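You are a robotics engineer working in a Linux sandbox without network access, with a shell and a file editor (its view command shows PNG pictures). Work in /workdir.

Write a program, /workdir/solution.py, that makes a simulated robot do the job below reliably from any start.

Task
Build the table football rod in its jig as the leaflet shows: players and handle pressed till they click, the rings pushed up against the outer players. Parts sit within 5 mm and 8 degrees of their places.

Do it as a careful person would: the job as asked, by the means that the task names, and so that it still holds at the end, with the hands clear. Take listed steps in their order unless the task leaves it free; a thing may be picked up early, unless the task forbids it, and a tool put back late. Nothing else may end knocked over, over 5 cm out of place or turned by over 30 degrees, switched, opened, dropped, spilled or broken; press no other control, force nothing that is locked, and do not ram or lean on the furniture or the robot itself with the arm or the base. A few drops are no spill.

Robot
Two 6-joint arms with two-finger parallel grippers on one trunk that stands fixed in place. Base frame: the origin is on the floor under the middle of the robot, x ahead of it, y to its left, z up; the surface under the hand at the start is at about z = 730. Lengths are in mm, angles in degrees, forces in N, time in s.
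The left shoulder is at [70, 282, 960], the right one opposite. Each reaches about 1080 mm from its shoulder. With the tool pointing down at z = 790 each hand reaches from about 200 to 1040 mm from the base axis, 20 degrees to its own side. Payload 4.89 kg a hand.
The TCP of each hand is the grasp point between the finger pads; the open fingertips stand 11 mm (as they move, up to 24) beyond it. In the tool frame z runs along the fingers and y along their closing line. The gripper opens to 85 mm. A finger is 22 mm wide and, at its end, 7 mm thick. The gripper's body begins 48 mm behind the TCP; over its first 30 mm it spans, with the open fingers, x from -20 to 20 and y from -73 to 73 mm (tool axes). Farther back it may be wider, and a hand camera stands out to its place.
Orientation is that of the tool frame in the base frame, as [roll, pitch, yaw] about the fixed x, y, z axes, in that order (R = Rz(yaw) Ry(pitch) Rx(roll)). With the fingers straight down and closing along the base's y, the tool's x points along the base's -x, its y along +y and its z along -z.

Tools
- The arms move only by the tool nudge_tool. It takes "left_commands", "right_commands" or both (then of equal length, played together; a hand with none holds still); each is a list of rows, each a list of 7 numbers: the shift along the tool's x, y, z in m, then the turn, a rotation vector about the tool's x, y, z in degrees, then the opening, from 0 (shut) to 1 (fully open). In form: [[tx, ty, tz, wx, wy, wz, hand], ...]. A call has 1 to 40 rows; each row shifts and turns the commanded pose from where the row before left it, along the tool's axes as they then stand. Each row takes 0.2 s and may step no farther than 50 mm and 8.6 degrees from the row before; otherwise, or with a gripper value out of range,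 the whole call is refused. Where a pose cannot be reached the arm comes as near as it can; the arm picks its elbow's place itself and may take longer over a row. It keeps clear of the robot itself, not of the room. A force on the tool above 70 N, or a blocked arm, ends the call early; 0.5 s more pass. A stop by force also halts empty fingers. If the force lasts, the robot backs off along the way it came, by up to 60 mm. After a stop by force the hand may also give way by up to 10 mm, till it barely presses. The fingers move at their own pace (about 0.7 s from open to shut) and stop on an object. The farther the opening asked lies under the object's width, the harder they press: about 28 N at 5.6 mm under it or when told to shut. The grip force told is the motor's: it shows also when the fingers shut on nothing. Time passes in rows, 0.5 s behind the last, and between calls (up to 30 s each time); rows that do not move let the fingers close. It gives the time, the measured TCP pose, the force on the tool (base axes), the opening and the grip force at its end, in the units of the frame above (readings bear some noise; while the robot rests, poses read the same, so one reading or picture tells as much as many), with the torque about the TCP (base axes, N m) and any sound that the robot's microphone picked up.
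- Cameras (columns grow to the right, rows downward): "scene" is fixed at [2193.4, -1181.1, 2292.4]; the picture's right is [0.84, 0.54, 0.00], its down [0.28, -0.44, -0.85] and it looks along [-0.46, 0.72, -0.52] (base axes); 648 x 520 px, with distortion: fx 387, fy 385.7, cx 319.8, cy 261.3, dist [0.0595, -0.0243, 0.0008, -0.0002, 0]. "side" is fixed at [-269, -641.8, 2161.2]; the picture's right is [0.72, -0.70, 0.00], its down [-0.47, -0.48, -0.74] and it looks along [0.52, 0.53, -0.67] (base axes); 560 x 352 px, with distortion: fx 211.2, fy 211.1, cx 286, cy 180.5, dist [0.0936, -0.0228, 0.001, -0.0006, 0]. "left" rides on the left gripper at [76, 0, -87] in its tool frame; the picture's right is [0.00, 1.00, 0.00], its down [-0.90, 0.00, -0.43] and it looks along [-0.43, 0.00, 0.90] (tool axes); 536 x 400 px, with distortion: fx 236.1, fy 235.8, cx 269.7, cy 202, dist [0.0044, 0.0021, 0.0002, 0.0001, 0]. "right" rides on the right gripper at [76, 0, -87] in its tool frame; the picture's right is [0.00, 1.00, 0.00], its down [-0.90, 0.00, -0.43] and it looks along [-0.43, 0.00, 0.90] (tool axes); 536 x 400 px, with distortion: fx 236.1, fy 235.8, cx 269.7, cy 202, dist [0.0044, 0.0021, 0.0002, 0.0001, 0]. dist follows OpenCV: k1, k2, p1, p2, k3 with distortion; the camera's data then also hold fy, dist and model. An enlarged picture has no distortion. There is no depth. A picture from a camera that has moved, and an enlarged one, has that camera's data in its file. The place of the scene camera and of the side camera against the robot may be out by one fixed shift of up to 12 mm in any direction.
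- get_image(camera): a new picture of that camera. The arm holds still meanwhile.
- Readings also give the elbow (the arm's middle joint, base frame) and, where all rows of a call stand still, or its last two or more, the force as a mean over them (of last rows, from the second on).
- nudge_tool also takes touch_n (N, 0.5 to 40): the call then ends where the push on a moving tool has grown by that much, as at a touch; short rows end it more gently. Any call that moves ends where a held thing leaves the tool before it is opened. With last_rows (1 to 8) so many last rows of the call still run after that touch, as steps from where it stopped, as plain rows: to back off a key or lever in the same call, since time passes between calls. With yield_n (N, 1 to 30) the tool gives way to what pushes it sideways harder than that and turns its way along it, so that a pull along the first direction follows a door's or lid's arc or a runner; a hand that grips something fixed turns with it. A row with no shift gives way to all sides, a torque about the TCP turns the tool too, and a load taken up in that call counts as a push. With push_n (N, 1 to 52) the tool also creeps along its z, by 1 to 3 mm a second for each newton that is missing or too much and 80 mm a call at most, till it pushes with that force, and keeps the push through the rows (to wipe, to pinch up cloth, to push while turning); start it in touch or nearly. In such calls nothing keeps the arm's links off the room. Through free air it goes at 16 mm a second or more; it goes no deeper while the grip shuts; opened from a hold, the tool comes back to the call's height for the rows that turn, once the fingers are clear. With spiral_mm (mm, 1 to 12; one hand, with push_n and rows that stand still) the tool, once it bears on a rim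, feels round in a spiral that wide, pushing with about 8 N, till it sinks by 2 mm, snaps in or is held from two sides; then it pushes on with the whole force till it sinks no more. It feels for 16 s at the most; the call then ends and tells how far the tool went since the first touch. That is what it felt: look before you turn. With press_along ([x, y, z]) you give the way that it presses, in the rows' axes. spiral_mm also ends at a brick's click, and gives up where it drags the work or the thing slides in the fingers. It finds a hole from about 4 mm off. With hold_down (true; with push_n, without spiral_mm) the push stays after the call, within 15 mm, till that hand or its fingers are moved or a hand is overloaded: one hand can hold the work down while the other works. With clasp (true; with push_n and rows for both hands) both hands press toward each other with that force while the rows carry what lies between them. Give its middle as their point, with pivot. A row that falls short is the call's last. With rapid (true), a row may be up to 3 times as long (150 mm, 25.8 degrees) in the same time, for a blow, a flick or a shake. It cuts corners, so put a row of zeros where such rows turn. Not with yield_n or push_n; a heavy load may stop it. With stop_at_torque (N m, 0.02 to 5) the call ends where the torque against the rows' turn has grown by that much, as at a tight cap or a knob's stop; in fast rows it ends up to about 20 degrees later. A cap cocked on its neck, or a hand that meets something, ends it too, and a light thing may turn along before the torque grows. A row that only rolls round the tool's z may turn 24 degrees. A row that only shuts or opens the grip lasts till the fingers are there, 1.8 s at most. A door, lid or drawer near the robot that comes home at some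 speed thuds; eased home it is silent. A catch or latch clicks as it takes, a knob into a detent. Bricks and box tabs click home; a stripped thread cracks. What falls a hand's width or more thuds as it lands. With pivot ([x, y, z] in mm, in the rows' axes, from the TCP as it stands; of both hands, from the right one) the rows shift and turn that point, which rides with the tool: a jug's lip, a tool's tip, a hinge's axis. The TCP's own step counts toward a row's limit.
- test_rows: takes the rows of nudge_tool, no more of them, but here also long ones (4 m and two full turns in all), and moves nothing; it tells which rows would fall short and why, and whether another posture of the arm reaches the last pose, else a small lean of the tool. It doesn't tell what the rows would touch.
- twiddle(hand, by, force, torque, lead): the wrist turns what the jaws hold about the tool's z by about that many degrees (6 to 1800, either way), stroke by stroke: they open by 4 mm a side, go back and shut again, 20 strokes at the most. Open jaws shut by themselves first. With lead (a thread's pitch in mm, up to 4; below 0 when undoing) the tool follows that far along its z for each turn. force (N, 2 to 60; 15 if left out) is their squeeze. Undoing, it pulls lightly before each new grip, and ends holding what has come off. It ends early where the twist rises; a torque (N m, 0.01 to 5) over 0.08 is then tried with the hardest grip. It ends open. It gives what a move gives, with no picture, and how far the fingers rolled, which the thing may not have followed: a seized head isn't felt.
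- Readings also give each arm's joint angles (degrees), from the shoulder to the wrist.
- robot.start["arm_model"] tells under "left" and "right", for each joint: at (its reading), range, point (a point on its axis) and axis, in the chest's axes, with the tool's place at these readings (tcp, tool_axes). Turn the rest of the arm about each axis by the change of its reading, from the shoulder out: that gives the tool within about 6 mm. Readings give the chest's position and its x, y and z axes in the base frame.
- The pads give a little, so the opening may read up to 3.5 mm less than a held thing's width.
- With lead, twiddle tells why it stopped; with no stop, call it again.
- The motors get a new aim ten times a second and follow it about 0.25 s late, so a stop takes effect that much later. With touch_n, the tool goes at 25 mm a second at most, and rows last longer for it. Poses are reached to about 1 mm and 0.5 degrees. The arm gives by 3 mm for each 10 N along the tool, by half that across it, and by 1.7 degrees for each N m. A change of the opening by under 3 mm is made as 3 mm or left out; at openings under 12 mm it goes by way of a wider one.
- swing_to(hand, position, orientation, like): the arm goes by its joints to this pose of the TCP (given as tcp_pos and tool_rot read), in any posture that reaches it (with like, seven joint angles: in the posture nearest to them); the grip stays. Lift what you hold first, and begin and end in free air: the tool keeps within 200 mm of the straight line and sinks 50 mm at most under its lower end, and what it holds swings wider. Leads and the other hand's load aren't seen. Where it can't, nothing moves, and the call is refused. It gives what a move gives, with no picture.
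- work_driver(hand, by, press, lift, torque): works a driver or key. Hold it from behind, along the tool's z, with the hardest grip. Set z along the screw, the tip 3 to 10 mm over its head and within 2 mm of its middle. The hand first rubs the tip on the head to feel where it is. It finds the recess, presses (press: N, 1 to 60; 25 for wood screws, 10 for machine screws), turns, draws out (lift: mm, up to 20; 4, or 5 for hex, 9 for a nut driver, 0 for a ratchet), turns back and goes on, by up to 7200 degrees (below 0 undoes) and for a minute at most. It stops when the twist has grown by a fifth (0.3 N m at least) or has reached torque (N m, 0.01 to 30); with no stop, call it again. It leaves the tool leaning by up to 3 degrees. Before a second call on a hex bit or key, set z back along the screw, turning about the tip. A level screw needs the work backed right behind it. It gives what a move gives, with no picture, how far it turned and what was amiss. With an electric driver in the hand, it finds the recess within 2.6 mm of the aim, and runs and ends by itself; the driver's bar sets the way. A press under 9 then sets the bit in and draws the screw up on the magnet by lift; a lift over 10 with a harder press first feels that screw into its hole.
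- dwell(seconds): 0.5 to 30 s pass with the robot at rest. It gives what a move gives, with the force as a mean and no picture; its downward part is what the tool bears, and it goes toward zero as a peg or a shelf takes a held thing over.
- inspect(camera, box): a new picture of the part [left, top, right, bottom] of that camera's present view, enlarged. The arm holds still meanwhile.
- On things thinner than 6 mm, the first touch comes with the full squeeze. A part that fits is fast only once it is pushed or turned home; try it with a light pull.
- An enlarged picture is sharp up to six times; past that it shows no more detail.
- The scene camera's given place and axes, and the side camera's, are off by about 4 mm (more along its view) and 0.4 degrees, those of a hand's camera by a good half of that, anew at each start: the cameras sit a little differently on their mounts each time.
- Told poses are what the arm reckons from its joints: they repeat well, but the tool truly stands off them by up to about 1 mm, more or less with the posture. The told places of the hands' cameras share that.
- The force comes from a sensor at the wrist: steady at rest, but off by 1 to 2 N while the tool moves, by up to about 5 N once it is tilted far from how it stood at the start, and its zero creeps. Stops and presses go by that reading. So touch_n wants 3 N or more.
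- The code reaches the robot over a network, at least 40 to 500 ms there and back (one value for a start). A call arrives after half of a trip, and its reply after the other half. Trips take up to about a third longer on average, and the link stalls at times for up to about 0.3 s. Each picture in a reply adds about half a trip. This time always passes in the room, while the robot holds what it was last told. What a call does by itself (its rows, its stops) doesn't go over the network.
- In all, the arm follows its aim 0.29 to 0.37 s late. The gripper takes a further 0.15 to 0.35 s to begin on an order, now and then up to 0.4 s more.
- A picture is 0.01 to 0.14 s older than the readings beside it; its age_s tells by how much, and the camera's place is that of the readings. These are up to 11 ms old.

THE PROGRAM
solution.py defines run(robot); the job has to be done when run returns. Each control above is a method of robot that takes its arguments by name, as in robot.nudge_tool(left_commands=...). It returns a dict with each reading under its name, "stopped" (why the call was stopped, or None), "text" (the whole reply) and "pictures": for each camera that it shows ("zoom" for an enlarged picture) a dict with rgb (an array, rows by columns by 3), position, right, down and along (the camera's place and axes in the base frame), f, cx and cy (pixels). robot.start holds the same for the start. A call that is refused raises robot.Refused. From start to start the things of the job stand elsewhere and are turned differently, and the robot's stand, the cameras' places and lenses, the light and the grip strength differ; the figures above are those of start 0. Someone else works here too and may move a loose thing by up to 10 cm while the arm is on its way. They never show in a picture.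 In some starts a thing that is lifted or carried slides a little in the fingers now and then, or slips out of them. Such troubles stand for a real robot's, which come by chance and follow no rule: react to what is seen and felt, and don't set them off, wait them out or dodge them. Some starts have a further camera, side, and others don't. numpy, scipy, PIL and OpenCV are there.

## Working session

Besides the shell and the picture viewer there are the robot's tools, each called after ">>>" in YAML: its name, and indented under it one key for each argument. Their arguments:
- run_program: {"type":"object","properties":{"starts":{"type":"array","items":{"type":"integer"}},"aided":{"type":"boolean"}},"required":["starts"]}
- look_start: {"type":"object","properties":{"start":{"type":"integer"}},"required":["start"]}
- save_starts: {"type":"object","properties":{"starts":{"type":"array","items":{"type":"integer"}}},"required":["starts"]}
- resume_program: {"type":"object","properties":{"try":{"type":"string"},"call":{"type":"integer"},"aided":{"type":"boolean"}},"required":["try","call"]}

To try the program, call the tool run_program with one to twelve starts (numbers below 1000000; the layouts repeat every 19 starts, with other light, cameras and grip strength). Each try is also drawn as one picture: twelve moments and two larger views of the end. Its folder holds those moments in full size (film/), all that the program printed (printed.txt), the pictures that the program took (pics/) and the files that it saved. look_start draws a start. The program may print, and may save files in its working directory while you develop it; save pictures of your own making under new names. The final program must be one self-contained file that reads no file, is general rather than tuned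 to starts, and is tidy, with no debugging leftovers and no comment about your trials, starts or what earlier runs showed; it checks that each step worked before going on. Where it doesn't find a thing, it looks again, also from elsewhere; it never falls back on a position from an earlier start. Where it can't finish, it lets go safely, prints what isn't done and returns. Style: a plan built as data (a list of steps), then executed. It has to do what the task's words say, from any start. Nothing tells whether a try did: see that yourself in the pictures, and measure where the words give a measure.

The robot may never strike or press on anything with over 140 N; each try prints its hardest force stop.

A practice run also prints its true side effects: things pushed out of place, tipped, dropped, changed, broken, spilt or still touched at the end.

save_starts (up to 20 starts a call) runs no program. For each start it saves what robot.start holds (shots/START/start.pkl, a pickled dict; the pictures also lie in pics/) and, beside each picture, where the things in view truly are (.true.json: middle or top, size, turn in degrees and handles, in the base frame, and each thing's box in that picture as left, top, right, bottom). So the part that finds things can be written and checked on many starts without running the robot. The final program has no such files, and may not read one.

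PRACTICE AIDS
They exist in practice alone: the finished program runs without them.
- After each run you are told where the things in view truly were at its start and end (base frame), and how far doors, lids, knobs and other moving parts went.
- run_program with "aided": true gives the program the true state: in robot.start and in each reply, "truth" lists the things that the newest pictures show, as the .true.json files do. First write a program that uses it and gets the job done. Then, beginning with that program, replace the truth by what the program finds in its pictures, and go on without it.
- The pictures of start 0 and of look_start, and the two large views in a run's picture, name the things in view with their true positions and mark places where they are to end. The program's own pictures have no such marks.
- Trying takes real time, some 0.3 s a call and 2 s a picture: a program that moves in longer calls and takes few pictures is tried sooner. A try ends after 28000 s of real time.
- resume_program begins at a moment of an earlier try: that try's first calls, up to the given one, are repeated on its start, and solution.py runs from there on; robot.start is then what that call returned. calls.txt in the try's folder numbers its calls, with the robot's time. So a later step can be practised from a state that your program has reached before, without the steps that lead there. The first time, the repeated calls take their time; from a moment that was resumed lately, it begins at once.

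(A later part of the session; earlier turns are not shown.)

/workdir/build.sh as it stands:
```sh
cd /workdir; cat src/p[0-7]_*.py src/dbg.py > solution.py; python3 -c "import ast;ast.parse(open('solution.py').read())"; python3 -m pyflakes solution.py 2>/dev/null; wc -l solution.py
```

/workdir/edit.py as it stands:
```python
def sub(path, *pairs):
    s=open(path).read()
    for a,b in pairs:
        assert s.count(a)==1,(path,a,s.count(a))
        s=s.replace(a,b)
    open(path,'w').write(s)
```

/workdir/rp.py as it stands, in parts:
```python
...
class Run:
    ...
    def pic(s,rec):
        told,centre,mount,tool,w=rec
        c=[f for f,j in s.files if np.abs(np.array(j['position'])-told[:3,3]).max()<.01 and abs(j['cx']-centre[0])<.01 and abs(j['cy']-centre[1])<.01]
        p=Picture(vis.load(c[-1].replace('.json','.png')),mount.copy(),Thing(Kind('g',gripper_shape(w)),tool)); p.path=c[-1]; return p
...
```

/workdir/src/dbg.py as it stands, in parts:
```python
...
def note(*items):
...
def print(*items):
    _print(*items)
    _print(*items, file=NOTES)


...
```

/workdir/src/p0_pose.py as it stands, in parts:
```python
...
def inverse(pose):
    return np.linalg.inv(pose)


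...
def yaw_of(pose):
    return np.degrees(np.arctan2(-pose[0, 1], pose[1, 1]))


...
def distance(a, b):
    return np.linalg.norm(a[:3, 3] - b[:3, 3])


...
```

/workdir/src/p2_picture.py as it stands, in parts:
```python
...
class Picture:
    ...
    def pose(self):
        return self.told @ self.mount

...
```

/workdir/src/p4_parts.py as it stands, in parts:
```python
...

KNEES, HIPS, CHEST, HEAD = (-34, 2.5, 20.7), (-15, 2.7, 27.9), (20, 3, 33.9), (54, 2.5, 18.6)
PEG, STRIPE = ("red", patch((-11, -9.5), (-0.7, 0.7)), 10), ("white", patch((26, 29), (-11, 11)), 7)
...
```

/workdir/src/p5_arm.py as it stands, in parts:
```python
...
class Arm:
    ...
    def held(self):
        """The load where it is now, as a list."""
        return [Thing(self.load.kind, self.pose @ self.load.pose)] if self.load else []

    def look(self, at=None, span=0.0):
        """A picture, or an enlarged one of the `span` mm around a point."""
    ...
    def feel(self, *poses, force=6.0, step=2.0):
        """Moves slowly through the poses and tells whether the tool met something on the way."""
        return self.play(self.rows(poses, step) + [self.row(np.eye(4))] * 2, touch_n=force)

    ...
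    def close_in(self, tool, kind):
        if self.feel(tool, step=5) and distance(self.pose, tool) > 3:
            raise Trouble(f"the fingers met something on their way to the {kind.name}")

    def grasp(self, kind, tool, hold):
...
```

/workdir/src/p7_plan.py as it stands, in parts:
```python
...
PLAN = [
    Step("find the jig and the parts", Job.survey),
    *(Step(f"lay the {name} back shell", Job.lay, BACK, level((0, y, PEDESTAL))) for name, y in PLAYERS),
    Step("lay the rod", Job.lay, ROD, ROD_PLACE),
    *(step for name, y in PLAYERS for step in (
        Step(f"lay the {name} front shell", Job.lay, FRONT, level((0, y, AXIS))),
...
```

```bash
cd /workdir && ls runs/039_start116 runs/039_start116/film && sed -n 165,185p runs/039_start116/calls.txt && cat rp.py && cat src/dbg.py
```

```text
runs/039_start116:
calls.txt
film
film.png
log.pkl
notes.txt
pics
printed.txt
solution.py
states.pkl

runs/039_start116/film:
00_0s.png
01_24s.png
02_71s.png
03_119s.png
04_173s.png
05_213s.png
06_305s.png
07_377s.png
08_552s.png
09_690s.png
10_904s.png
11_996s.png
165 362.5 s nudge_tool
166 363.8 s nudge_tool
167 364.8 s test_rows
168 370.1 s nudge_tool
169 370.6 s inspect
170 371.8 s test_rows
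171 373.6 s nudge_tool
172 374.0 s inspect
173 375.6 s test_rows
174 376.8 s nudge_tool
175 379.3 s nudge_tool
176 380.6 s nudge_tool
177 382.1 s nudge_tool
178 382.6 s test_rows
179 388.8 s nudge_tool
180 389.3 s inspect
181 392.5 s nudge_tool
182 393.0 s inspect
183 396.2 s nudge_tool
184 396.6 s inspect
185 412.7 s nudge_tool
from dev import *
import pickle
KINDS={k.name:k for k in (JIG,LEAFLET,BACK,FRONT,ROD,SPACER,BUFFER,BEARING,HANDLE)}
class Run:
    def __init__(s,name):
        s.dir=glob.glob(f'runs/{name}*')[0]; s.log=pickle.load(open(s.dir+'/log.pkl','rb'))
        s.files=[(f,json.load(open(f))) for f in sorted(glob.glob(s.dir+'/pics/*.json')) if 'true' not in f]
    def pic(s,rec):
        told,centre,mount,tool,w=rec
        c=[f for f,j in s.files if np.abs(np.array(j['position'])-told[:3,3]).max()<.01 and abs(j['cx']-centre[0])<.01 and abs(j['cy']-centre[1])<.01]
        p=Picture(vis.load(c[-1].replace('.json','.png')),mount.copy(),Thing(Kind('g',gripper_shape(w)),tool)); p.path=c[-1]; return p
    def args(s,i):
        e=s.log[i]; return [s.pic(r) for r in e['pics']],KINDS[e['kind']],e['guess'],e['loose'],[Thing(KINDS[k],T) for k,T in e['hiders']]
    def list(s,by=None):
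        for i,e in enumerate(s.log):
            if e['by'] not in ('recognise','<genexpr>','find_jig','calibrate') and (by is None or e['by'] in by): print(i,e['by'],e['kind'],os.path.basename(s.pic(e['pics'][0]).path),six(inverse(e['guess'])@e['out'][0]),round(e['out'][1],2))
    def show(s,i,scale=1.5,more=()):
        pics,kind,guess,loose,hid=s.args(i); p=pics[0]
        im=cv2.resize((255*(p.rgb/255.)**.7).astype(np.uint8),None,fx=scale,fy=scale,interpolation=cv2.INTER_CUBIC)
        for j,col in zip((i,*more),((0,255,255),(255,255,0),(255,0,255))):
            _,kind,_,_,hid=s.args(j)
            a,b=p.visible_edges(Thing(kind,s.log[j]['out'][0]),hid)
            for u,v in zip(p.project(a*.8+b*.2),p.project(a*.2+b*.8)):
                f=lambda q: tuple(int(round(c*16)) for c in ((q+.5)*scale-.5))
                cv2.line(im,f(u),f(v),col,1,cv2.LINE_AA,4)
        return im


import pickle, time, sys, resource, base64, zlib
LOG, STATES, NOTES = [], {}, open("notes.txt", "w", buffering=1)
RESUME = None
_locate, _run, _carry_out, _print = locate, run, carry_out, print


def note(*items):
    def show(v):
        if isinstance(v, np.ndarray) and v.shape == (4, 4):
            return "(%.1f %.1f %.1f | %.1f %.1f %.1f)" % (*v[:3, 3], *turn_of(v))
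        if isinstance(v, np.ndarray):
            return "[" + " ".join("%.1f" % x for x in v) + "]"
        return "%.2f" % v if isinstance(v, (float, np.floating)) else str(v)
    _print(*map(show, items), file=NOTES)


def print(*items):
    _print(*items)
    _print(*items, file=NOTES)


def locate(pictures, kind, guess, loose, hiders=(), loose_mount=(0, 0, 0, 0, 0, 0)):
    pics = [(p.told.copy(), p.centre, p.mount.copy(), p.gripper.pose, p.gripper.kind.shape.solids[0, 1] * 2 + 1) for p in pictures]
    out = _locate(pictures, kind, guess, loose, hiders, loose_mount)
    LOG.append(dict(pics=pics, kind=kind.name, guess=guess.copy(), loose=np.array(loose), by=sys._getframe(2 if sys._getframe(1).f_code.co_name == "identify" else 1).f_code.co_name,
                    hiders=[(t.kind.name, t.pose.copy()) for t in hiders], out=out))
    return out


def carry_out(job, step):
    spy = job.arms["left"].robot
    dump = lambda things: [(t.kind.name, t.pose.copy()) for t in things]
    STATES[step.text] = dict(call=spy.n, fixed=dump(job.fixed), built=dump(job.built), loose=dump(job.loose), surveys=job.surveys,
                             out=[a.side for a in job.out], green=None if job.ground is None else np.packbits(job.ground.share("green") > 0.5),
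                             arms={s: dict(jig=a.jig, mount=a.mount.copy(), opening=a.opening, aim=a.aim, pose=a.pose) for s, a in job.arms.items()})
    note("AT call", spy.n, "cpu", time.process_time(), "MB", resource.getrusage(resource.RUSAGE_SELF).ru_maxrss // 1024)
    return _carry_out(job, step)


class Spy:
    def __init__(self, robot):
        self._r, self.start, self.Refused, self.known, self.n, self.last = robot, robot.start, robot.Refused, [], 0, None
        self.see(robot.start, True)

    def see(self, reply, quiet=False):
        self.truth = reply.get("truth") or []
        for t in self.truth:
            c = np.array(t["centre"])
            if not any(n == t["name"] and np.abs(c - k).max() < 3 for n, k in self.known):
                self.known.append((t["name"], c))
                if not quiet and "nozzle" not in t["name"]:
                    note("      TRUE", t["name"], t["centre"], t["yaw"], t["tilt"], t["foot_top_z"])

    def __getattr__(self, name):
        def call(**k):
            self.n += 1
            reply = getattr(self._r, name)(**k)
            if name in ("get_image", "inspect"):
                self.see(reply)
            elif name == "nudge_tool":
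                self.last, text = reply, reply["text"]
                if "heard" in text or (reply["stopped"] and "as much as was asked" not in str(reply["stopped"])):
                    note("      CALL", self.n, reply.get("clock"), str(reply["stopped"])[:100], text[text.find("heard"):][:40].split("\n")[0] if "heard" in text else "")
            return reply
        return call


def resumed_job(spy):
    state, start = pickle.loads(zlib.decompress(base64.b64decode(RESUME)))
    kinds = {k.name: k for k in (JIG, LEAFLET, BACK, FRONT, ROD, SPACER, BUFFER, BEARING, HANDLE)}
    spy.start, spy.n = start, state["call"]
    job = Job(spy)
    for name in ("fixed", "built", "loose"):
        setattr(job, name, [Thing(kinds[k], p) for k, p in state[name]])
    job.surveys, job.out = state["surveys"], [job.arms[s] for s in state["out"]]
    job.ground = TopView([], 730)
    job.ground.shares["green"] = np.ones(TopView.SIZE) if state.get("green") is None else np.unpackbits(state["green"]).reshape(TopView.SIZE) * 1.0
    for s, a in job.arms.items():
        d = state["arms"][s]
        a.jig, a.opening, a.aim, a.pose = d["jig"], d["opening"], d["aim"], d["pose"]
        a.mount[:] = d["mount"]
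    return job, state["step"]


def run(robot):
    global Job, PLAN
    spy = Spy(robot)
    STATES["start"] = {k: v for k, v in robot.start.items() if k != "pictures"}
    if not RESUME:
        STATES["start"]["pictures"] = {s: {**robot.start["pictures"][s], "rgb": np.zeros_like(robot.start["pictures"][s]["rgb"])} for s in ("left", "right")}
    try:
        if RESUME:
            job, text = resumed_job(spy)
            STATES["start"] = spy.start
            if "experiment" in globals():
                return experiment(job, spy)
            Job = lambda robot: job
            PLAN = PLAN[[s.text for s in PLAN].index(text):]
        _run(spy)
    finally:
        pickle.dump(LOG, open("log.pkl", "wb"))
        pickle.dump(STATES, open("states.pkl", "wb"))


DROPS = None    # (seed, chance per part, kinds)
_play = Arm.play


def play(self, rows, **options):
    spy = self.robot
    if DROPS and self.load:
        if "rng" not in spy.__dict__:
            spy.rng, spy.load, spy.dropped = np.random.default_rng(DROPS[0] + int(spy.start["left_tcp_pos"][0] * 10)), None, set()
        if spy.load is not self.load:
            step = [k for k in STATES][-1]
            spy.load, spy.left = self.load, None
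            if step not in spy.dropped and self.load.kind.name in DROPS[2] and spy.rng.random() < DROPS[1]:
                spy.dropped.add(step)
                spy.left = int(spy.rng.integers(3, 14 if self.load.kind in (*RINGS, HANDLE, ROD) else 22))
        if spy.left is not None and not options:
            if spy.left >= len(rows):
                spy.left -= len(rows)
            else:
                k, spy.left = spy.left, None
                _play(self, rows[:k]) if k else None
                load, opening, self.load = self.load, self.opening, None
                lean = spy.rng.random() < 0.6 and self.pose[2, 3] > 825 and load.kind is not ROD
                if lean:
                    a = spy.rng.uniform(-1, 1, 2) * (40, 25)
                    _play(self, self.rows([raised(self.aim, 25) @ frame(turn=(*a, 0))]))
                    spin = np.sign(a[0]) * spy.rng.uniform(0, 8)
                    _play(self, [[0, 0, 0, spin, 0, 0, min(1, (self.width + 25) / 85)]] * 3)
                else:
                    _play(self, [r[:6] + [min(1, (self.width + 14) / 85)] for r in rows[k:k + 3]])
                note("      DROP", load.kind.name, self.pose, "lean", lean, "call", spy.n)
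                self.load, self.least_width = load, 99
                try:
                    return _play(self, [self.row(np.eye(4))])
                finally:
                    self.opening = 45
    return _play(self, rows, **options)


Arm.play = play
_examine = Job.examine


def examine(self, kind, near, again=True):
    spy = self.arms["left"].robot
    n, known = len(LOG), [(t.kind.name, t.pose.copy()) for t in self.known]
    out = _examine(self, kind, near, again)
    truth = [t for t in spy.truth if kind.name in t["name"]]
    note("      TRUTH", *[(t["centre"], t["yaw"], t["tilt"], t["foot_top_z"]) for t in truth])
    STATES["start"].setdefault("examined", []).append(dict(kind=kind.name, near=near, known=known, log=(n, len(LOG)), truth=truth, pics=EXAMINED[:]))
    return out


Job.examine = examine
_make_out, EXAMINED = make_out, []


def make_out(kind, pictures, spot, known):
    EXAMINED[:] = [spot, [(p.told.copy(), p.centre, p.mount.copy(), p.gripper.pose, 85) for p in pictures]]
    return _make_out(kind, pictures, spot, known)
```

```bash
cd /workdir && export OMP_NUM_THREADS=1 && cat > t29.py <<'E'
from rp import *
r=Run('039_start116')
for i,e in enumerate(r.log):
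    if e['kind']=='front shell' and e['by'] not in ('recognise','find_jig','calibrate'):
        try: print(i,e['by'],os.path.basename(r.pic(e['pics'][0]).path),np.round(e['out'][0][:3,3],1),round(yaw_of(e['out'][0]),1),round(e['out'][1],2),'tool',np.round(e['pics'][0][3][:3,3],1), round(yaw_of(e['pics'][0][3])))
        except Exception as x: print(i,x)
E
python3 t29.py | awk 'NR<200' | grep -v "^.* [0-9]*_zoom.*XXX" | awk '{k=$3; if(k!=p) print; p=k}'; cat runs/039_start116/printed.txt | tail -50
```

```text
27 <genexpr> 027_left.json [383.9 188.8 728.6] -121.9 0.85 tool [501.4 108.2 840.1] 0
30 <genexpr> 007_right.json [ 576.6 -497.4  731. ] -162.9 0.68 tool [ 729.6 -519.2 1040.1] 0
85 <genexpr> 153_zoom.json [425.2 290.9 729.8] 177.9 0.82 tool [442.1 291.1 837.1] 178
86 <genexpr> 160_zoom.json [425.  290.8 729.8] 177.8 0.87 tool [440.1 290.3 787.5] 178
87 find_load 173_right.json [504.5 156.4 798.8] -0.3 0.8 tool [490.  156.8 825.7] 0
90 lay 180_zoom.json [505.4 200.1 776.1] 0.2 0.84 tool [490.9 199.7 848.2] 0
91 <genexpr> 202_zoom.json [384.  188.1 729.8] -121.9 0.91 tool [355.  143.7 835.9] -122
92 <genexpr> 205_zoom.json [384.2 188.3 729.8] -121.8 0.84 tool [355.2 142.4 787.9] -122
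93 make_out 214_zoom.json [384.5 188.7 730.2] -121.9 0.76 tool [374.5 263.6 859.6] 0
108 <genexpr> 224_zoom.json [ 575.8 -497.1  729.7] -163.2 0.89 tool [ 590.4 -492.1  836.6] -163
109 <genexpr> 227_zoom.json [ 576.2 -497.5  729.8] -163.0 0.88 tool [ 590.2 -493.   788.5] -163
110 find_load 235_right.json [505.2 -32.3 799.7] -0.4 0.75 tool [490.  -32.6 826.6] 0
113 lay 242_zoom.json [506.3  10.2 774.8] -0.2 0.78 tool [490.7  10.3 847.3] 0
114 <genexpr> 265_zoom.json [384.3 188.1 729.8] -121.8 0.94 tool [356.1 143.  836.3] -122
115 <genexpr> 271_zoom.json [384.3 188.5 729.7] -121.8 0.87 tool [355.3 142.9 787.8] -122
116 make_out 284_zoom.json [384.9 189.2 729.9] -121.9 0.82 tool [373.8 264.  859.9] 0
131 <genexpr> 294_zoom.json [384.3 188.6 729.8] -121.8 0.91 tool [357.2 143.5 836.7] -122
132 <genexpr> 299_zoom.json [384.6 188.9 729.8] -121.8 0.8 tool [356.7 142.1 788.2] -122
133 make_out 311_zoom.json [385.1 189.5 730.1] -122.0 0.81 tool [374.8 263.5 860.3] 0
148 <genexpr> 319_zoom.json [384.4 188.7 729.8] -121.9 0.84 tool [385.4 189.5 837.8] -122
149 <genexpr> 322_zoom.json [384.4 188.5 729.8] -121.9 0.85 tool [384.7 189.1 789.4] -122
150 find_load 330_left.json [ 507.4 -137.6  798.1] -0.3 0.88 tool [ 498.  -138.3  826.6] 0
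153 find_load 337_left.json [ 505.4 -137.3  798.2] 0.3 0.88 tool [ 496.6 -138.3  826.8] 0
156 lay 344_zoom.json [ 506.2 -179.9  775.8] -0.1 0.88 tool [ 497.1 -180.2  849.3] 0
163 gap 383_left.json [506.8 200.2 774.4] 0.2 0.79 tool [526.  229.2 836.3] 90
172 gap 406_left.json [506.8 199.9 774.6] 0.0 0.82 tool [526.1 243.4 833.9] 90
179 gap 428_right.json [ 505.7 -179.7  774.5] -0.0 0.73 tool [ 526.  -209.4  837.1] -90
188 gap 450_right.json [ 505.6 -179.4  774.6] 0.0 0.71 tool [ 525.8 -223.9  834.9] -90
195 gap 469_right.json [ 505.5 -179.6  774.6] 0.2 0.86 tool [ 525.9 -249.   834.6] -90
210 gap 497_right.json [ 504.6 -180.4  774.6] -0.1 0.0 tool [ 525.7 -340.9  834.4] -90
212 gap 499_right.json [ 504.6 -180.4  774.6] -0.1 0.0 tool [ 525.7 -341.   832.5] -90
214 gap 512_right.json [ 504.6 -180.4  774.6] -0.1 0.0 tool [ 525.  -340.7  832. ] -90
216 gap 514_right.json [ 505.7 -179.4  774.8] 0.1 0.81 tool [ 524.8 -248.4  833.7] -90
218 gap 518_left.json [505.6 201.  774.5] 0.3 0.76 tool [527.1 242.  834.8] 90
220 gap 524_left.json [505.5 201.  774.6] 0.3 0.77 tool [525.2 244.4 834.5] 90
Trouble in 'lay the middle front shell': the fingers met something on their way to the front shell
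Trouble in 'lay the right front shell': the fingers met something on their way to the front shell
Trouble in 'lay the right front shell': the fingers met something on their way to the front shell
The rod is built.
```

View /workdir/runs/039_start116/film.png

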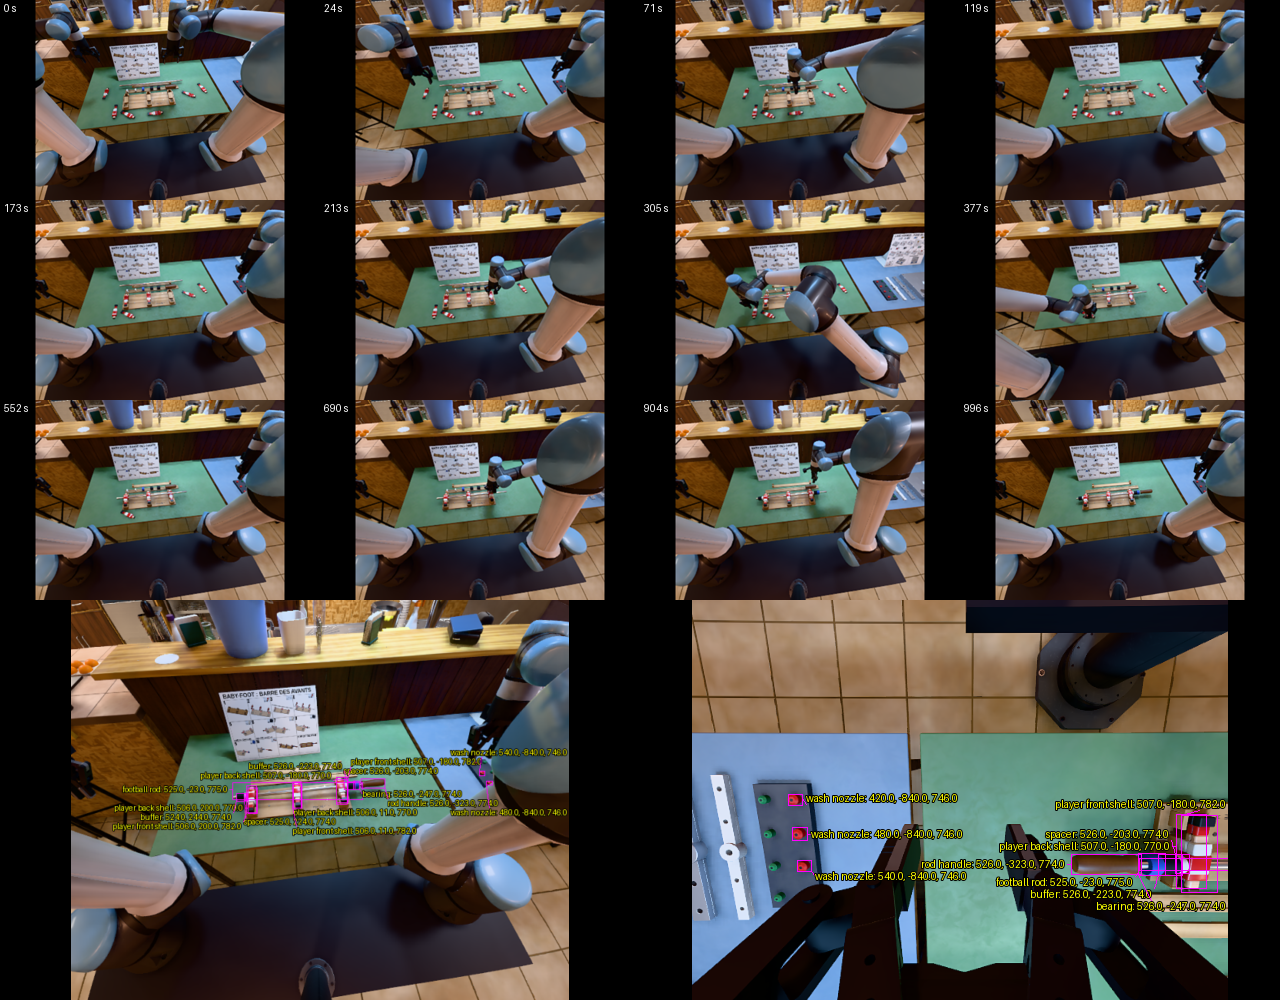

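```bash
cd /workdir && cat res.py && python3 - <<'E'
from edit import sub
sub('src/p5_arm.py',('''        if self.feel(tool, step=5) and distance(self.pose, tool) > 3:
''','''        if self.feel(tool, step=5) and distance(self.pose, tool) > 3:
            note("met", inverse(tool) @ self.pose, self.force, self.robot.last["text"])
'''))
E
cat > exp3.py <<'E'
def experiment(job, spy):
    step = [s for s in PLAN if s.text == "lay the middle front shell"][0]
    try:
        step.action(job, step.kind, step.place)
    except Trouble as t:
        print(t)
        job.arms["left"].look()
E
bash build.sh; python3 res.py 039_start116 'lay the middle front shell' exp3.py
```

```text
"""python3 res.py RUN 'step text' [exp.py]: builds a solution.py that resumes at that step"""
import sys,glob,pickle,base64,zlib,subprocess
subprocess.run('bash build.sh',shell=True)
d=glob.glob(f'runs/{sys.argv[1]}*')[0]; S=pickle.load(open(d+'/states.pkl','rb'))
k=[k for k in S if sys.argv[2] in k][0]; st=dict(S[k],step=k)
with open('solution.py','a') as f:
    f.write('\nRESUME = %r\n'%base64.b64encode(zlib.compress(pickle.dumps((st,S['start'])))).decode())
    if len(sys.argv)>3: f.write(open(sys.argv[3]).read())
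print(d,k,'call',st['call'])
1713 solution.py
1713 solution.py
runs/039_start116 lay the middle front shell call 166
```

>>> resume_program:
  try: "039_start116"
  call: 166
  aided: true

```text
start 116: the program ran to its end; ended at 376 s after 10 calls; force stops 0; side effects: rod front0 is still touched; picture: runs/040_start116/film.png
truly, at the start (base frame, mm): player back shell middle [625.0, 392.0, 739.0], turned -97.0 degrees; player back shell middle [368.0, -32.0, 739.0], turned -180.0 degrees; player back shell middle [522.0, -351.0, 739.0], turned 146.0 degrees; football rod middle [681.0, -30.0, 758.0], turned 0.0 degrees; spacer middle [622.0, 124.0, 749.0], turned 0.0 degrees; buffer middle [622.0, -24.0, 751.0], turned 91.0 degrees; spacer middle [622.0, 199.0, 749.0], turned 0.0 degrees; buffer middle [622.0, -89.0, 751.0], turned -90.0 degrees; bearing middle [622.0, 55.0, 753.0], turned 180.0 degrees; player front shell middle [383.0, 187.0, 737.0], turned 148.0 degrees; player front shell middle [425.0, 291.0, 737.0], turned 88.0 degrees; player front shell middle [576.0, -498.0, 737.0], turned 107.0 degrees; rod handle middle [622.0, -205.0, 750.0], turned -2.0 degrees; leaflet middle [879.0, 87.0, 863.0], turned -88.0 degrees
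truly, at the end (base frame, mm): player back shell middle [507.0, 200.0, 770.0], turned -90.0 degrees; player back shell middle [506.0, 10.0, 770.0], turned -90.0 degrees; player back shell middle [506.0, -180.0, 770.0], turned -90.0 degrees; football rod middle [526.0, -25.0, 775.0], turned 180.0 degrees; spacer middle [622.0, 124.0, 749.0], turned 0.0 degrees; buffer middle [622.0, -24.0, 751.0], turned 91.0 degrees; spacer middle [622.0, 199.0, 749.0], turned 0.0 degrees; buffer middle [622.0, -89.0, 751.0], turned -90.0 degrees; bearing middle [622.0, 55.0, 753.0], turned 180.0 degrees; player front shell middle [383.0, 187.0, 737.0], turned 148.0 degrees; player front shell middle [507.0, 200.0, 782.0], turned -90.0 degrees; player front shell middle [576.0, -498.0, 737.0], turned 107.0 degrees; rod handle middle [622.0, -205.0, 750.0], turned -2.0 degrees; wash nozzle middle [420.0, -840.0, 746.0], turned -90.0 degrees; wash nozzle middle [480.0, -840.0, 746.0], turned -90.0 degrees; wash nozzle middle [540.0, -840.0, 746.0], turned -90.0 degrees
the fingers met something on their way to the front shell
```

```bash
cd /workdir && cat runs/040_start116/notes.txt; ls runs/040_start116/pics
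```

```text
look front shell (0.3 0.5 0.0 | 0.0 0.0 0.0) 1.01
look front shell (0.1 -0.1 0.0 | 0.0 0.0 -0.0) 1.05
met (0.3 0.1 -11.1 | -0.1 0.1 -0.1) [-0.2 0.1 1.5] clock: 375.5
left_tcp_pos: [355.8, 142.7, 767.4]
left_tool_rot: [179.9, -0.1, 58.2]
left_wrist_force: [-0.2, 0.1, 1.5]
left_moment: [-0.01, -0.02, -0.01]
left_grip_width: 28.8
left_grasp_force: 0.2
left_joint angles: [23.9, 16.8, 0.0, 139.2, 156.1, 90.0, -98.0]
left_elbow: [169.0, 364.1, 1367.0]
right_tcp_pos: [399.6, -559.8, 1040.8]
right_tool_rot: [-180.0, -15.1, 179.7]
right_wrist_force: [-1.1, 0.9, 0.1]
right_moment: [-0.13, -0.14, 0.03]
right_grip_width: 37.9
right_grasp_force: 0.0
right_joint angles: [-37.5, -10.4, 0.0, 112.5, 90.1, 99.1, -36.3]
right_elbow: [3.9, -367.9, 1378.0]
left joints allow a turn about the tool's z of: [70.0, -270.0]
chest position: [-0.2, 0.2, 960.1]
chest axes: [[1.0, 0.0, 0.0], [0.0, 1.0, 0.0], [0.0, 0.0, 1.0]]
head pan, tilt: [-7.1, 55.6]
stopped in row 6 (left hand): the force on the tool changed by as much as was asked; the commanded pose now lies on the row's line, as far along as the tool got
the fingers met something on their way to the front shell
203_zoom.json
203_zoom.png
206_zoom.json
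206_zoom.png
210_left.json
210_left.png
```

View /workdir/runs/040_start116/pics/210_left.png

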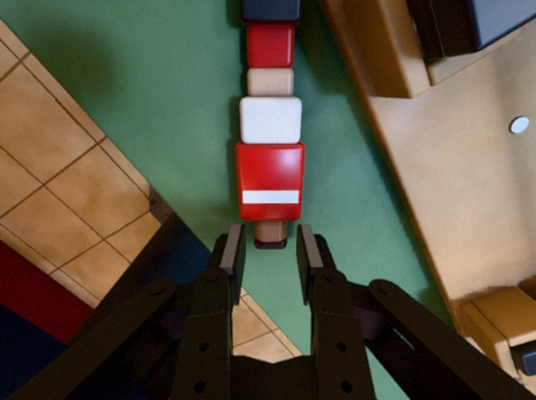

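View /workdir/runs/040_start116/pics/206_zoom.png

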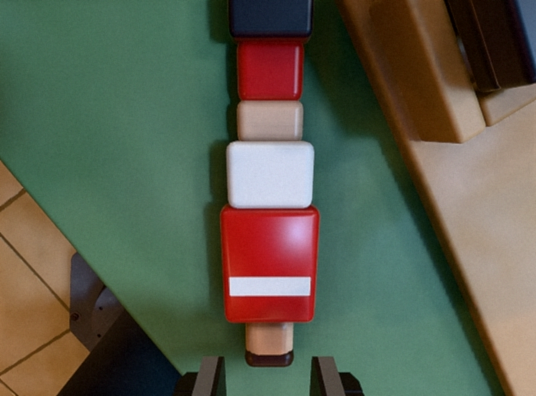

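```bash
cd /workdir && cat src/p1_shape.py | sed -n 60,188p; grep -h "^grasp" runs/03[0-9]*/notes.txt | grep -o "hold (.*" | sort | uniq -c | sort -rn | head -40
```

```text
        """Both ends of the edges that show from the eye."""
        a, b, first, second = (self.edges[:, k:k + 3] for k in (0, 3, 6, 9))
        sight = unit(eye - (a + b) / 2)
        facing = np.stack([dot(first, sight), dot(second, sight)])
        shown = (facing.prod(0) < 0) | ((facing.min(0) > 0.1) & (self.edges[:, 13] > 0))
        outward = unit(np.cross(b - a, sight))
        outward *= (np.sign(dot(outward, first + second)) * self.edges[:, 12])[:, None]
        return np.stack([a + outward, b + outward])[:, shown]

    def points(self):
        """Points all over it, just under its skin."""
        return (self.edges[:, :3] - 1.5 * unit(self.edges[:, 6:9] + self.edges[:, 9:12]))[::3]

    def cuts(self, starts, ends):
        """Which of the straight stretches pass through a solid."""
        start, ray = starts[:, None], (ends - starts)[:, None] + 1e-9
        low, high = (self.solids[:, :3] - start) / ray, (self.solids[:, 3:6] - start) / ray
        enter = np.maximum(np.minimum(low, high).max(-1), 0)
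        leave = np.minimum(np.maximum(low, high).min(-1), 1)
        start, ray = start[..., 1:], ray[..., 1:]
        nearest = np.clip(-dot(start, ray) / dot(ray, ray), enter, leave)
        off_axis = np.linalg.norm(start + nearest[..., None] * ray, axis=-1)
        return ((enter < leave) & (off_axis < self.solids[:, 6])).any(1)


def blocked(starts, ends, things):
    """Which stretches pass through one of the things."""
    hit = np.zeros(len(starts), bool)
    for thing in things:
        hit |= thing.kind.shape.cuts(carry(inverse(thing.pose), starts), carry(inverse(thing.pose), ends))
    return hit


def clear(points, way, things):
    """Whether points that ride with the tool get along the way without touching one of the things."""
    stations = [carry(pose, points) for pose in way]
    return not any(blocked(a, b, things).any() for a, b in zip(stations, stations[1:]))


def fingertip(opening):
    """How far the fingertips stand beyond the TCP."""
    return float(np.interp(opening, [0, 25, 35, 51, 70, 85], [24.1, 24.0, 23.5, 21.0, 16.5, 11.3]))


def gripper_shape(opening):
    shape, tip, pad = Shape(), fingertip(opening), opening / 2
    for x, ys, zs in ((12, (pad - 0.5, pad + 9), (tip - 45, tip + 0.5)),
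                      (12, (pad, pad + 15), (tip - 45, tip - 12)),
                      (15, (pad, pad + 23), (-60, tip - 30)),
                      (21, (pad, pad + 33), (-60, tip - 42)),
                      (21, (pad / 2, max(pad + 33, 60)), (-60, min(tip - 58, -40)))):
        shape.solid((-x, ys[0], zs[0]), (x, ys[1], zs[1])).solid((-x, -ys[1], zs[0]), (x, -ys[0], zs[1]))
    return shape.solid((-21, -60, -80), (21, 60, -48)).solid((-38, -70, -140), (38, 70, -72))


@lru_cache
def hand_points(opening):
    """Points all over the leading faces of the gripper, its camera and the wrist."""
    boxes = gripper_shape(opening).solid((38, -30, -140), (105, 30, -70)).solid((-60, -60, -260), (60, 60, -140)).solids
    return np.array([(x, y, box[5]) for box in boxes
                     for x in np.linspace(box[0], box[3], int(box[3] - box[0]) // 9 + 2)
                     for y in np.linspace(box[1], box[4], int(box[4] - box[1]) // 9 + 2)])


def leaflet_shape():
    """A tent card; the origin lies at the middle of its front foot."""
    shape = Shape()
    for z in range(0, 265, 15):
        shape.solid((0.364 * z - 3, -215, z), (196 - 0.364 * z, 215, z + 15))
    return shape


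def jig_shape():
    """x runs toward the players' heads and y to the left, from the table under the middle player."""
    shape = Shape().box((-75, 69.5), (-224.8, 224.8), (0, BOARD), 0.7, piece=16)
    for y in NESTS:
        shape.box((-20.1, 42.6), (y - 16.25, y + 16.25), (2, PEDESTAL), 0.1, creases=True, piece=11)
        for back, end, mouth, half in ((-71.2, -64.6, -36.6, 12.85), (69.3, 65, 45.9, 11)):
            shape.box((end, back), (y - half - 6.9, y + half + 6.9), (2, 40), 0.7, piece=12)
            for side in (-1, 1):
                shape.box((end, mouth), (y + side * half, y + side * (half + 6.9)), (2, 40), 0.7, piece=12)
    for x, y in product((-20.4, 54.6), (-125, 125)):
        shape.dot_mark((x, y, BOARD + 0.8), 4)
    shape.solid((99, -290, 0), (134, 208, 4))     # the rings' channel
    shape.solid((158, -220, 0), (194, 140, 4))    # the rod's stand, and its posts
    return shape.solid((158, 128, 0), (194, 142, 27)).solid((158, -222, 0), (194, -208, 27))


def shell_shape(front):
    """x runs from the boot to the head; the origin lies under the foot of the shirt."""
    shape, cuts = Shape(), (-63.2, -47.75, -31.85, -20, 0, 43, 64.7)
    halves, roundings = (11.9, 9.9, 10.5, 14, 17.05, 9.5), (1.3, 2, 2.1, 2.4, 3.1, 3)
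    depths = (12.7, 8.9, 9.1, 14, 14, 9.4) if front else (9.4, 8.9, 8.6, 14, 14, 8.8)
    for xs, half, depth, rounding in zip(zip(cuts, cuts[1:]), halves, depths, roundings):
        shape.box(xs, (-half, half), (0, depth) if front else (14 - depth, 14), rounding, piece=7)
    x, _, z = shape.edges[:, :3].T / 2 + shape.edges[:, 3:6].T / 2
    shape.edges = shape.edges[(np.abs(x - GROOVE) > 10) | ((z > 7) == front)]
    face, normal = (0, (0, 0, -1)) if front else (14, (0, 0, 1))
    for x in (GROOVE - 8.3, GROOVE + 8.3):
        shape.edge((x, -14, face), (x, 14, face), (normal, normal), crease=True)
    if front:
        return shape.mark([(23.85, -14.5, 14.1), (31, -14.5, 14.1), (31, 14.5, 14.1), (23.85, 14.5, 14.1)])
    return shape.dot_mark((-10.2, 0, 17), 2.3)


def ring_shape(bore, profile):
    first, last = profile[0][0], profile[-1][0]
    return Shape().lathe([(first + 1, bore), (first, bore), *profile, (last, bore), (last - 1, bore)],
                         creases=(1, 2, len(profile) + 1, len(profile) + 2), piece=5)


def bevelled(radius, half):
    return [(-half, radius - 0.75), (0.75 - half, radius), (half - 0.75, radius), (half, radius - 0.75)]


def rod_shape():
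    """The collars lie toward -x."""
    shape = Shape(0.03).lathe([(-300, 0), (-300, 6.8), (-298, 8), (298, 8), (300, 6.8), (300, 0)], piece=12)
    for x in (-COLLARS - 19.25, -COLLARS + 19.25):
        shape.lathe([(x - 1, 8), (x - 1, 10.5), (x + 1, 10.5), (x + 1, 8)])
    return shape


def handle_shape():
    """The mouth lies toward -x."""
    return Shape().lathe([(-49, 8.4), (-49.9, 8.4), (-49.9, 15), (-47, 16.2), (-41.6, 16.05), (-34, 13.6), (10, 16.15),
                          (25, 16.2), (40.5, 15.8), (47.4, 13.8), (49.9, 12.3), (49.9, 0)], creases=(1,), piece=6)


    160 hold (-15.0 0.0 26.6 | 0.0 180.0 0.0) 0.00
     46 hold (5.5 0.0 16.8 | 0.0 180.0 0.0) 0.00
     46 hold (-0.0 0.0 15.6 | 0.0 180.0 0.0) 0.00
     32 hold (-0.0 0.0 14.0 | 0.0 180.0 0.0) 0.00
     24 hold (15.0 0.0 15.7 | 0.0 180.0 0.0) 0.00
     21 hold (2.0 0.0 14.3 | 0.0 180.0 0.0) 0.00
      7 hold (8.2 0.0 28.9 | 0.0 150.0 0.0) 0
      7 hold (-15.0 -0.0 -12.6 | 0.0 0.0 180.0) 80
      6 hold (54.0 0.0 26.5 | 0.0 180.0 0.0) 4.00
      3 hold (20.0 0.0 26.6 | 0.0 180.0 0.0) 2.00
      2 hold (21.4 0.0 5.2 | -0.0 -123.0 -0.0) 40
      2 hold (-8.8 0.0 28.6 | -0.0 -165.0 -0.0) 8.00
      2 hold (-15.0 -0.0 26.6 | -180.0 0.0 0.0) 1.00
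      1 hold (30.0 0.0 21.0 | 0.0 180.0 0.0) 16.00
      1 hold (17.0 0.0 4.9 | -0.0 -123.0 -0.0) 40
      1 hold (13.3 0.0 5.1 | -0.0 -123.0 -0.0) 40
      1 hold (-34.0 0.0 26.5 | 0.0 180.0 0.0) 2.00
      1 hold (-10.0 27.0 7.0 | -0.0 127.3 -127.3) 80
```

```bash
cd /workdir && for d in runs/03[4-9]_*; do echo "$d: $(sed -n '/STEP put the handle on/,/STEP push the right/p' $d/notes.txt | grep -E '^(slide|enter|pushed|pressed|Trouble|load)' | cut -c1-45 | tr '\n' ';')"; done; sed -n 406,432p runs/039_start112/calls.txt
```

```text
runs/034_start11: 
runs/034_start19: 
runs/034_start3: 
runs/034_start4: Trouble in 'put the handle on': the handle sl;load handle (-0.2 0.4 -0.2 | 0.0 0.3 -0.1) 0.;enter 0 0 False (12.6 0.6 0.0 | 0.1 -0.1 -0.1;slide False (-0.1 -0.1 -0.4 | 0.1 -0.1 -0.1) ;pushed (7.2 0.7 -1.0 | -0.1 -0.0 -0.0);pressed (8.5 0.1 -1.7 | -0.2 -0.1 -0.0);
runs/035_start11: 
runs/035_start19: 
runs/036_start11: 
runs/036_start19: 
runs/037_start19: 
runs/038_start100: load handle (0.1 0.0 -0.3 | -0.0 -0.3 -0.0) 0;enter 0 0 (12.4 -0.1 0.3 | -0.1 -0.2 -0.1) [0;slide (0.2 0.2 -0.1 | -0.2 0.0 -0.1) [0.4 -0.;pushed (6.7 0.1 -0.5 | 0.1 -0.1 0.3);pressed (7.9 0.2 -1.2 | 0.0 -0.2 0.3);
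runs/038_start101: load handle (-0.7 -0.0 -0.4 | 0.0 -0.5 -0.0) ;enter 0 0 (11.6 -0.2 0.4 | -0.2 0.1 0.3) [-0.;slide (0.6 0.1 0.3 | -0.1 0.1 0.2) [-0.8 -1.0;pushed (9.1 0.5 -0.5 | -0.3 -0.2 0.2);pressed (10.4 0.5 -1.6 | -0.4 -0.4 0.2);
runs/038_start102: load handle (0.0 0.0 -0.4 | 0.0 -0.1 0.0) 0.9;enter 0 0 (12.4 0.0 0.0 | 0.0 0.3 0.1) [-0.4 ;slide (0.1 -0.1 0.4 | 0.0 0.2 0.0) [-0.3 1.1 ;pushed (6.4 -0.1 0.1 | 0.0 -0.1 0.1);pressed (7.3 0.2 0.2 | 0.0 -0.1 0.1);
runs/038_start103: load handle (-0.0 0.1 -0.3 | -0.0 0.1 -0.1) 0;enter 0 0 (-0.5 0.3 0.0 | 0.1 -0.0 0.0) [-0.3;load handle (-0.3 -0.0 -0.3 | 0.0 -0.0 -0.0) ;enter 0 1.50 (0.3 0.2 -1.8 | 0.2 -0.3 -0.0) [;load handle (0.3 -0.2 -0.2 | 0.0 0.0 0.1) 0.9;enter 0 -1.50 (12.0 0.3 1.0 | 0.1 0.1 -0.1) [;slide (-0.1 0.1 -0.7 | 0.1 -0.1 -0.0) [-0.1 -;pushed (6.1 0.3 -0.7 | 0.1 -0.1 -0.1);pressed (7.3 0.7 -1.0 | 0.1 -0.2 -0.1);
runs/038_start104: load handle (-0.2 0.2 -0.4 | -0.0 -0.3 -0.1) ;enter 0 0 (11.4 0.2 0.0 | 0.1 0.1 -0.3) [1.7 ;slide (-0.8 -0.0 -0.3 | -0.1 0.2 0.2) [2.2 -1;pushed (6.3 0.1 -0.3 | -0.0 0.0 0.1);pressed (7.4 0.3 -0.7 | -0.0 0.0 0.1);
runs/038_start105: load handle (-0.1 -0.8 -0.3 | 0.0 -0.5 0.1) 0;enter 0 0 (12.1 -0.0 0.7 | -0.2 -0.0 0.1) [0.;slide (0.6 0.1 0.2 | 0.3 0.3 0.0) [-0.1 0.4 -;pushed (5.9 0.2 -0.6 | 0.0 -0.2 0.2);pressed (7.1 0.5 -0.3 | 0.0 -0.2 0.2);
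runs/038_start106: load handle (-0.3 -0.3 -0.2 | 0.0 -0.1 0.0) 0;enter 0 0 (12.1 0.7 0.0 | -0.0 -0.1 -0.2) [0.;slide (0.4 0.1 -0.3 | -0.0 -0.0 -0.1) [0.8 0.;pushed (6.0 0.0 -1.1 | -0.0 0.0 0.4);pressed (7.3 0.1 -1.4 | -0.0 -0.2 0.4);
runs/038_start107: load handle (-0.4 -0.4 -0.3 | -0.0 -0.2 0.3) ;enter 0 0 (11.8 0.7 -0.2 | -0.1 -0.0 0.0) [-0;slide (0.3 0.5 -0.7 | -0.1 -0.0 0.0) [-0.7 -0;pushed (6.1 0.4 -0.3 | 0.1 -0.3 0.1);pressed (7.2 0.3 -0.8 | 0.1 -0.4 0.1);
runs/039_start108: load handle (-0.1 0.1 -0.2 | 0.0 -0.1 -0.0) 0;enter 0 0 (11.8 0.4 0.3 | 0.1 0.3 -0.1) [0.1 ;slide (-0.1 -0.3 0.3 | 0.1 0.3 -0.1) [0.0 -1.;pushed (6.4 0.2 -0.7 | 0.0 0.2 -0.1);pressed (7.7 0.5 -1.3 | 0.0 -0.0 -0.1);
runs/039_start109: 
runs/039_start110: load handle (-0.2 0.3 -0.4 | 0.0 -0.4 -0.1) 0;enter 0 0 (11.5 0.1 0.2 | -0.0 -0.5 0.1) [0.2;slide (0.7 0.1 0.1 | -0.0 -0.2 0.0) [-0.3 -0.;pushed (5.1 0.3 -0.2 | -0.0 0.1 -0.1);pressed (6.4 0.4 -0.1 | -0.0 0.1 -0.1);
runs/039_start111: load handle (0.3 -0.2 -0.3 | 0.0 -0.3 0.0) 0.;enter 0 0 (12.0 0.3 0.3 | -0.1 -0.2 -0.0) [0.;slide (0.2 0.6 -0.2 | -0.1 -0.0 -0.1) [0.2 -0;pushed (6.6 0.0 -0.3 | 0.2 -0.3 0.0);pressed (8.1 0.1 -0.9 | -0.1 -0.2 0.0);
runs/039_start112: load handle (-0.1 -0.1 -0.5 | 0.0 -0.6 -0.0) ;enter 0 0 (11.4 0.2 0.0 | 0.1 0.0 -0.1) [-1.0;slide (-35.5 0.1 -1.6 | 0.1 -0.2 -0.0) [-0.8 ;slide (-35.5 -0.0 -1.6 | 0.1 -0.2 -0.0) [-0.9;slide (-35.3 0.1 -1.6 | 0.1 -0.2 -0.0) [-1.1 ;pushed (6.5 0.2 0.1 | 0.1 -0.2 -0.1);pressed (26.9 -0.2 -0.0 | -0.2 0.2 0.0);Trouble in 'press the handle home': the handl;Trouble in 'press the handle home': the handl;pushed (23.0 -0.0 -0.9 | -0.1 -0.0 0.0);pressed (24.4 0.2 -1.1 | -0.1 -0.0 0.0);
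runs/039_start113: load handle (0.2 0.4 -0.5 | -0.0 -1.4 0.0) 0.;enter 0 0 (-0.4 -0.2 -0.2 | 0.1 0.0 0.2) [-0.;load handle (-0.2 0.3 -0.0 | 0.0 0.1 -0.0) 0.;enter 0 1.50 (-0.2 -0.0 -1.9 | 0.1 0.1 -0.3) ;load handle (-0.2 -0.4 -0.1 | -0.0 0.2 0.1) 0;enter 0 -1.50 (12.5 0.2 2.1 | -0.1 -0.1 -0.0);slide (-0.3 0.4 -0.3 | -0.1 0.0 -0.0) [-0.6 -;pushed (6.9 0.7 -0.7 | 0.3 -0.1 0.0);pressed (8.1 0.9 -0.3 | 0.3 -0.1 0.0);
runs/039_start114: 
runs/039_start115: 
runs/039_start116: load handle (0.1 0.1 -0.9 | -0.0 -1.5 0.0) 0.;enter 0 0 (-1.0 0.5 0.0 | 0.1 0.0 -0.0) [-0.4;load handle (0.2 0.2 0.0 | 0.0 0.2 -0.0) 0.94;enter 0 1.50 (-1.0 -0.0 -1.3 | 0.1 0.0 0.0) [;load handle (-0.3 -0.2 -0.0 | 0.0 0.3 -0.0) 0;enter 0 -1.50 (12.4 0.1 2.1 | 0.1 0.3 0.0) [-;slide (-0.1 0.5 -0.4 | 0.0 0.2 0.0) [-1.6 -1.;pushed (7.4 0.4 -0.2 | 0.1 -0.2 0.0);pressed (8.7 0.2 -1.2 | -0.0 -0.3 0.0);
runs/039_start117: load handle (0.5 -0.0 -0.4 | 0.0 -0.4 0.1) 0.;enter 0 0 (12.5 -0.2 0.5 | -0.2 0.1 0.0) [0.3;slide (0.0 0.0 -0.1 | -0.0 0.1 0.0) [0.6 -0.9;pushed (6.6 0.1 -0.1 | 0.3 -0.0 -0.0);pressed (8.0 0.2 -0.7 | 0.2 -0.2 0.1);
runs/039_start118: 
406 829.4 s get_image
407 830.6 s test_rows
408 833.1 s nudge_tool
409 833.5 s inspect
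410 834.6 s test_rows
411 836.3 s nudge_tool
412 836.6 s inspect
413 837.9 s test_rows
414 839.1 s nudge_tool
415 842.1 s nudge_tool
416 844.5 s nudge_tool
417 846.4 s nudge_tool
418 849.3 s nudge_tool
419 849.7 s inspect
420 851.5 s nudge_tool
421 854.6 s nudge_tool
422 856.1 s nudge_tool
423 857.6 s nudge_tool
424 859.0 s nudge_tool
425 860.5 s nudge_tool
426 862.1 s nudge_tool
427 862.5 s get_image
428 864.5 s nudge_tool
429 864.9 s get_image
430 866.8 s nudge_tool
431 869.8 s nudge_tool
432 872.1 s nudge_tool
```

```bash
cd /workdir && python3 - <<'E'
from edit import sub
sub('src/p5_arm.py',('''            note("met", inverse(tool) @ self.pose, self.force, self.robot.last["text"])
''','''            note("met", inverse(tool) @ self.pose, self.force)
'''))
sub('src/p4_parts.py',('(54, 2.5, 18.6)','(57, 2.5, 18.6)'))
E
cat > exp3.py <<'E'
def experiment(job, spy):
    step = [s for s in PLAN if s.text == "put the handle on"][0]
    _feel = Arm.feel
    def feel(self, *poses, **k):
        out = _feel(self, *poses, **k)
        if self.load:
            note("FEEL", out, self.pose, self.force, spy.last["text"].split("\n")[-1][:100], spy.last["right_moment"])
            self.look(self.held()[0].pose[:3, 3] + (0, 40, 0), 60)
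            note("   ", *[(t["name"], t["centre"], t["tilt"], t["foot_top_z"]) for t in spy.truth if "rod" in t["name"]])
        return out
    Arm.feel = feel
    step.action(job, step.kind, step.place)
E
python3 res.py 039_start112 'put the handle on' exp3.py
```

```text
1713 solution.py
runs/039_start112 put the handle on call 406
```

>>> resume_program:
  try: "039_start112"
  call: 406
  aided: true

```text
start 112: the program crashed; ended at 851 s after 17 calls; force stops 0; side effects: rod handle is still touched; picture: runs/041_start112/film.png
truly, at the start (base frame, mm): player back shell middle [543.0, 272.0, 739.0], turned -101.0 degrees; player back shell middle [542.0, -304.0, 739.0], turned 79.0 degrees; player back shell middle [622.0, -455.0, 739.0], turned -13.0 degrees; football rod middle [781.0, -80.0, 758.0], turned 0.0 degrees; spacer middle [722.0, 74.0, 749.0], turned 0.0 degrees; buffer middle [722.0, -74.0, 751.0], turned 91.0 degrees; spacer middle [722.0, 149.0, 749.0], turned 0.0 degrees; buffer middle [722.0, -139.0, 751.0], turned -90.0 degrees; bearing middle [722.0, 5.0, 753.0], turned 180.0 degrees; player front shell middle [714.0, 279.0, 737.0], turned -17.0 degrees; player front shell middle [476.0, 152.0, 737.0], turned 164.0 degrees; player front shell middle [514.0, -465.0, 737.0], turned 49.0 degrees; rod handle middle [722.0, -255.0, 750.0], turned -2.0 degrees
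truly, at the end (base frame, mm): player back shell middle [606.0, 150.0, 770.0], turned -90.0 degrees; player back shell middle [607.0, -39.0, 770.0], turned -90.0 degrees; player back shell middle [607.0, -230.0, 770.0], turned -90.0 degrees; football rod middle [625.0, -73.0, 775.0], turned 172.0 degrees; spacer middle [625.0, -253.0, 774.0], turned 0.0 degrees; buffer middle [625.0, 196.0, 774.0], turned 0.0 degrees; spacer middle [625.0, 175.0, 774.0], turned 0.0 degrees; buffer middle [625.0, -273.0, 774.0], turned 0.0 degrees; bearing middle [626.0, -297.0, 774.0], turned 0.0 degrees; player front shell middle [606.0, 149.0, 782.0], turned -90.0 degrees; player front shell middle [607.0, -39.0, 782.0], turned -90.0 degrees; player front shell middle [607.0, -230.0, 782.0], turned -90.0 degrees; rod handle middle [627.0, -414.0, 765.0], turned 102.0 degrees
Traceback (most recent call last):
  File "solution.py", line 1645, in run
    return experiment(job, spy)
  File "solution.py", line 1727, in experiment
    step.action(job, step.kind, step.place)
    ~~~~~~~~~~~^^^^^^^^^^^^^^^^^^^^^^^^^^^^
  File "solution.py", line 1421, in thread
    arm.feel(home, step=4)
    ~~~~~~~~^^^^^^^^^^^^^^
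  File "solution.py", line 1720, in feel
    out = _feel(self, *poses, **k)
  File "solution.py", line 935, in feel
    return self.play(self.rows(poses, step) + [self.row(np.eye(4))] * 2, touch_n=force)
           ~~~~~~~~~^^^^^^^^^^^^^^^^^^^^^^^^^^^^^^^^^^^^^^^^^^^^^^^^^^^^^^^^^^^^^^^^^^^
  File "solution.py", line 1690, in play
    return _play(self, rows, **options)
  File "solution.py", line 917, in play
    raise Trouble(f"the {thing.kind.name} slipped out of the fingers")
<run_path>.Trouble: the handle slipped out of the fingers
```

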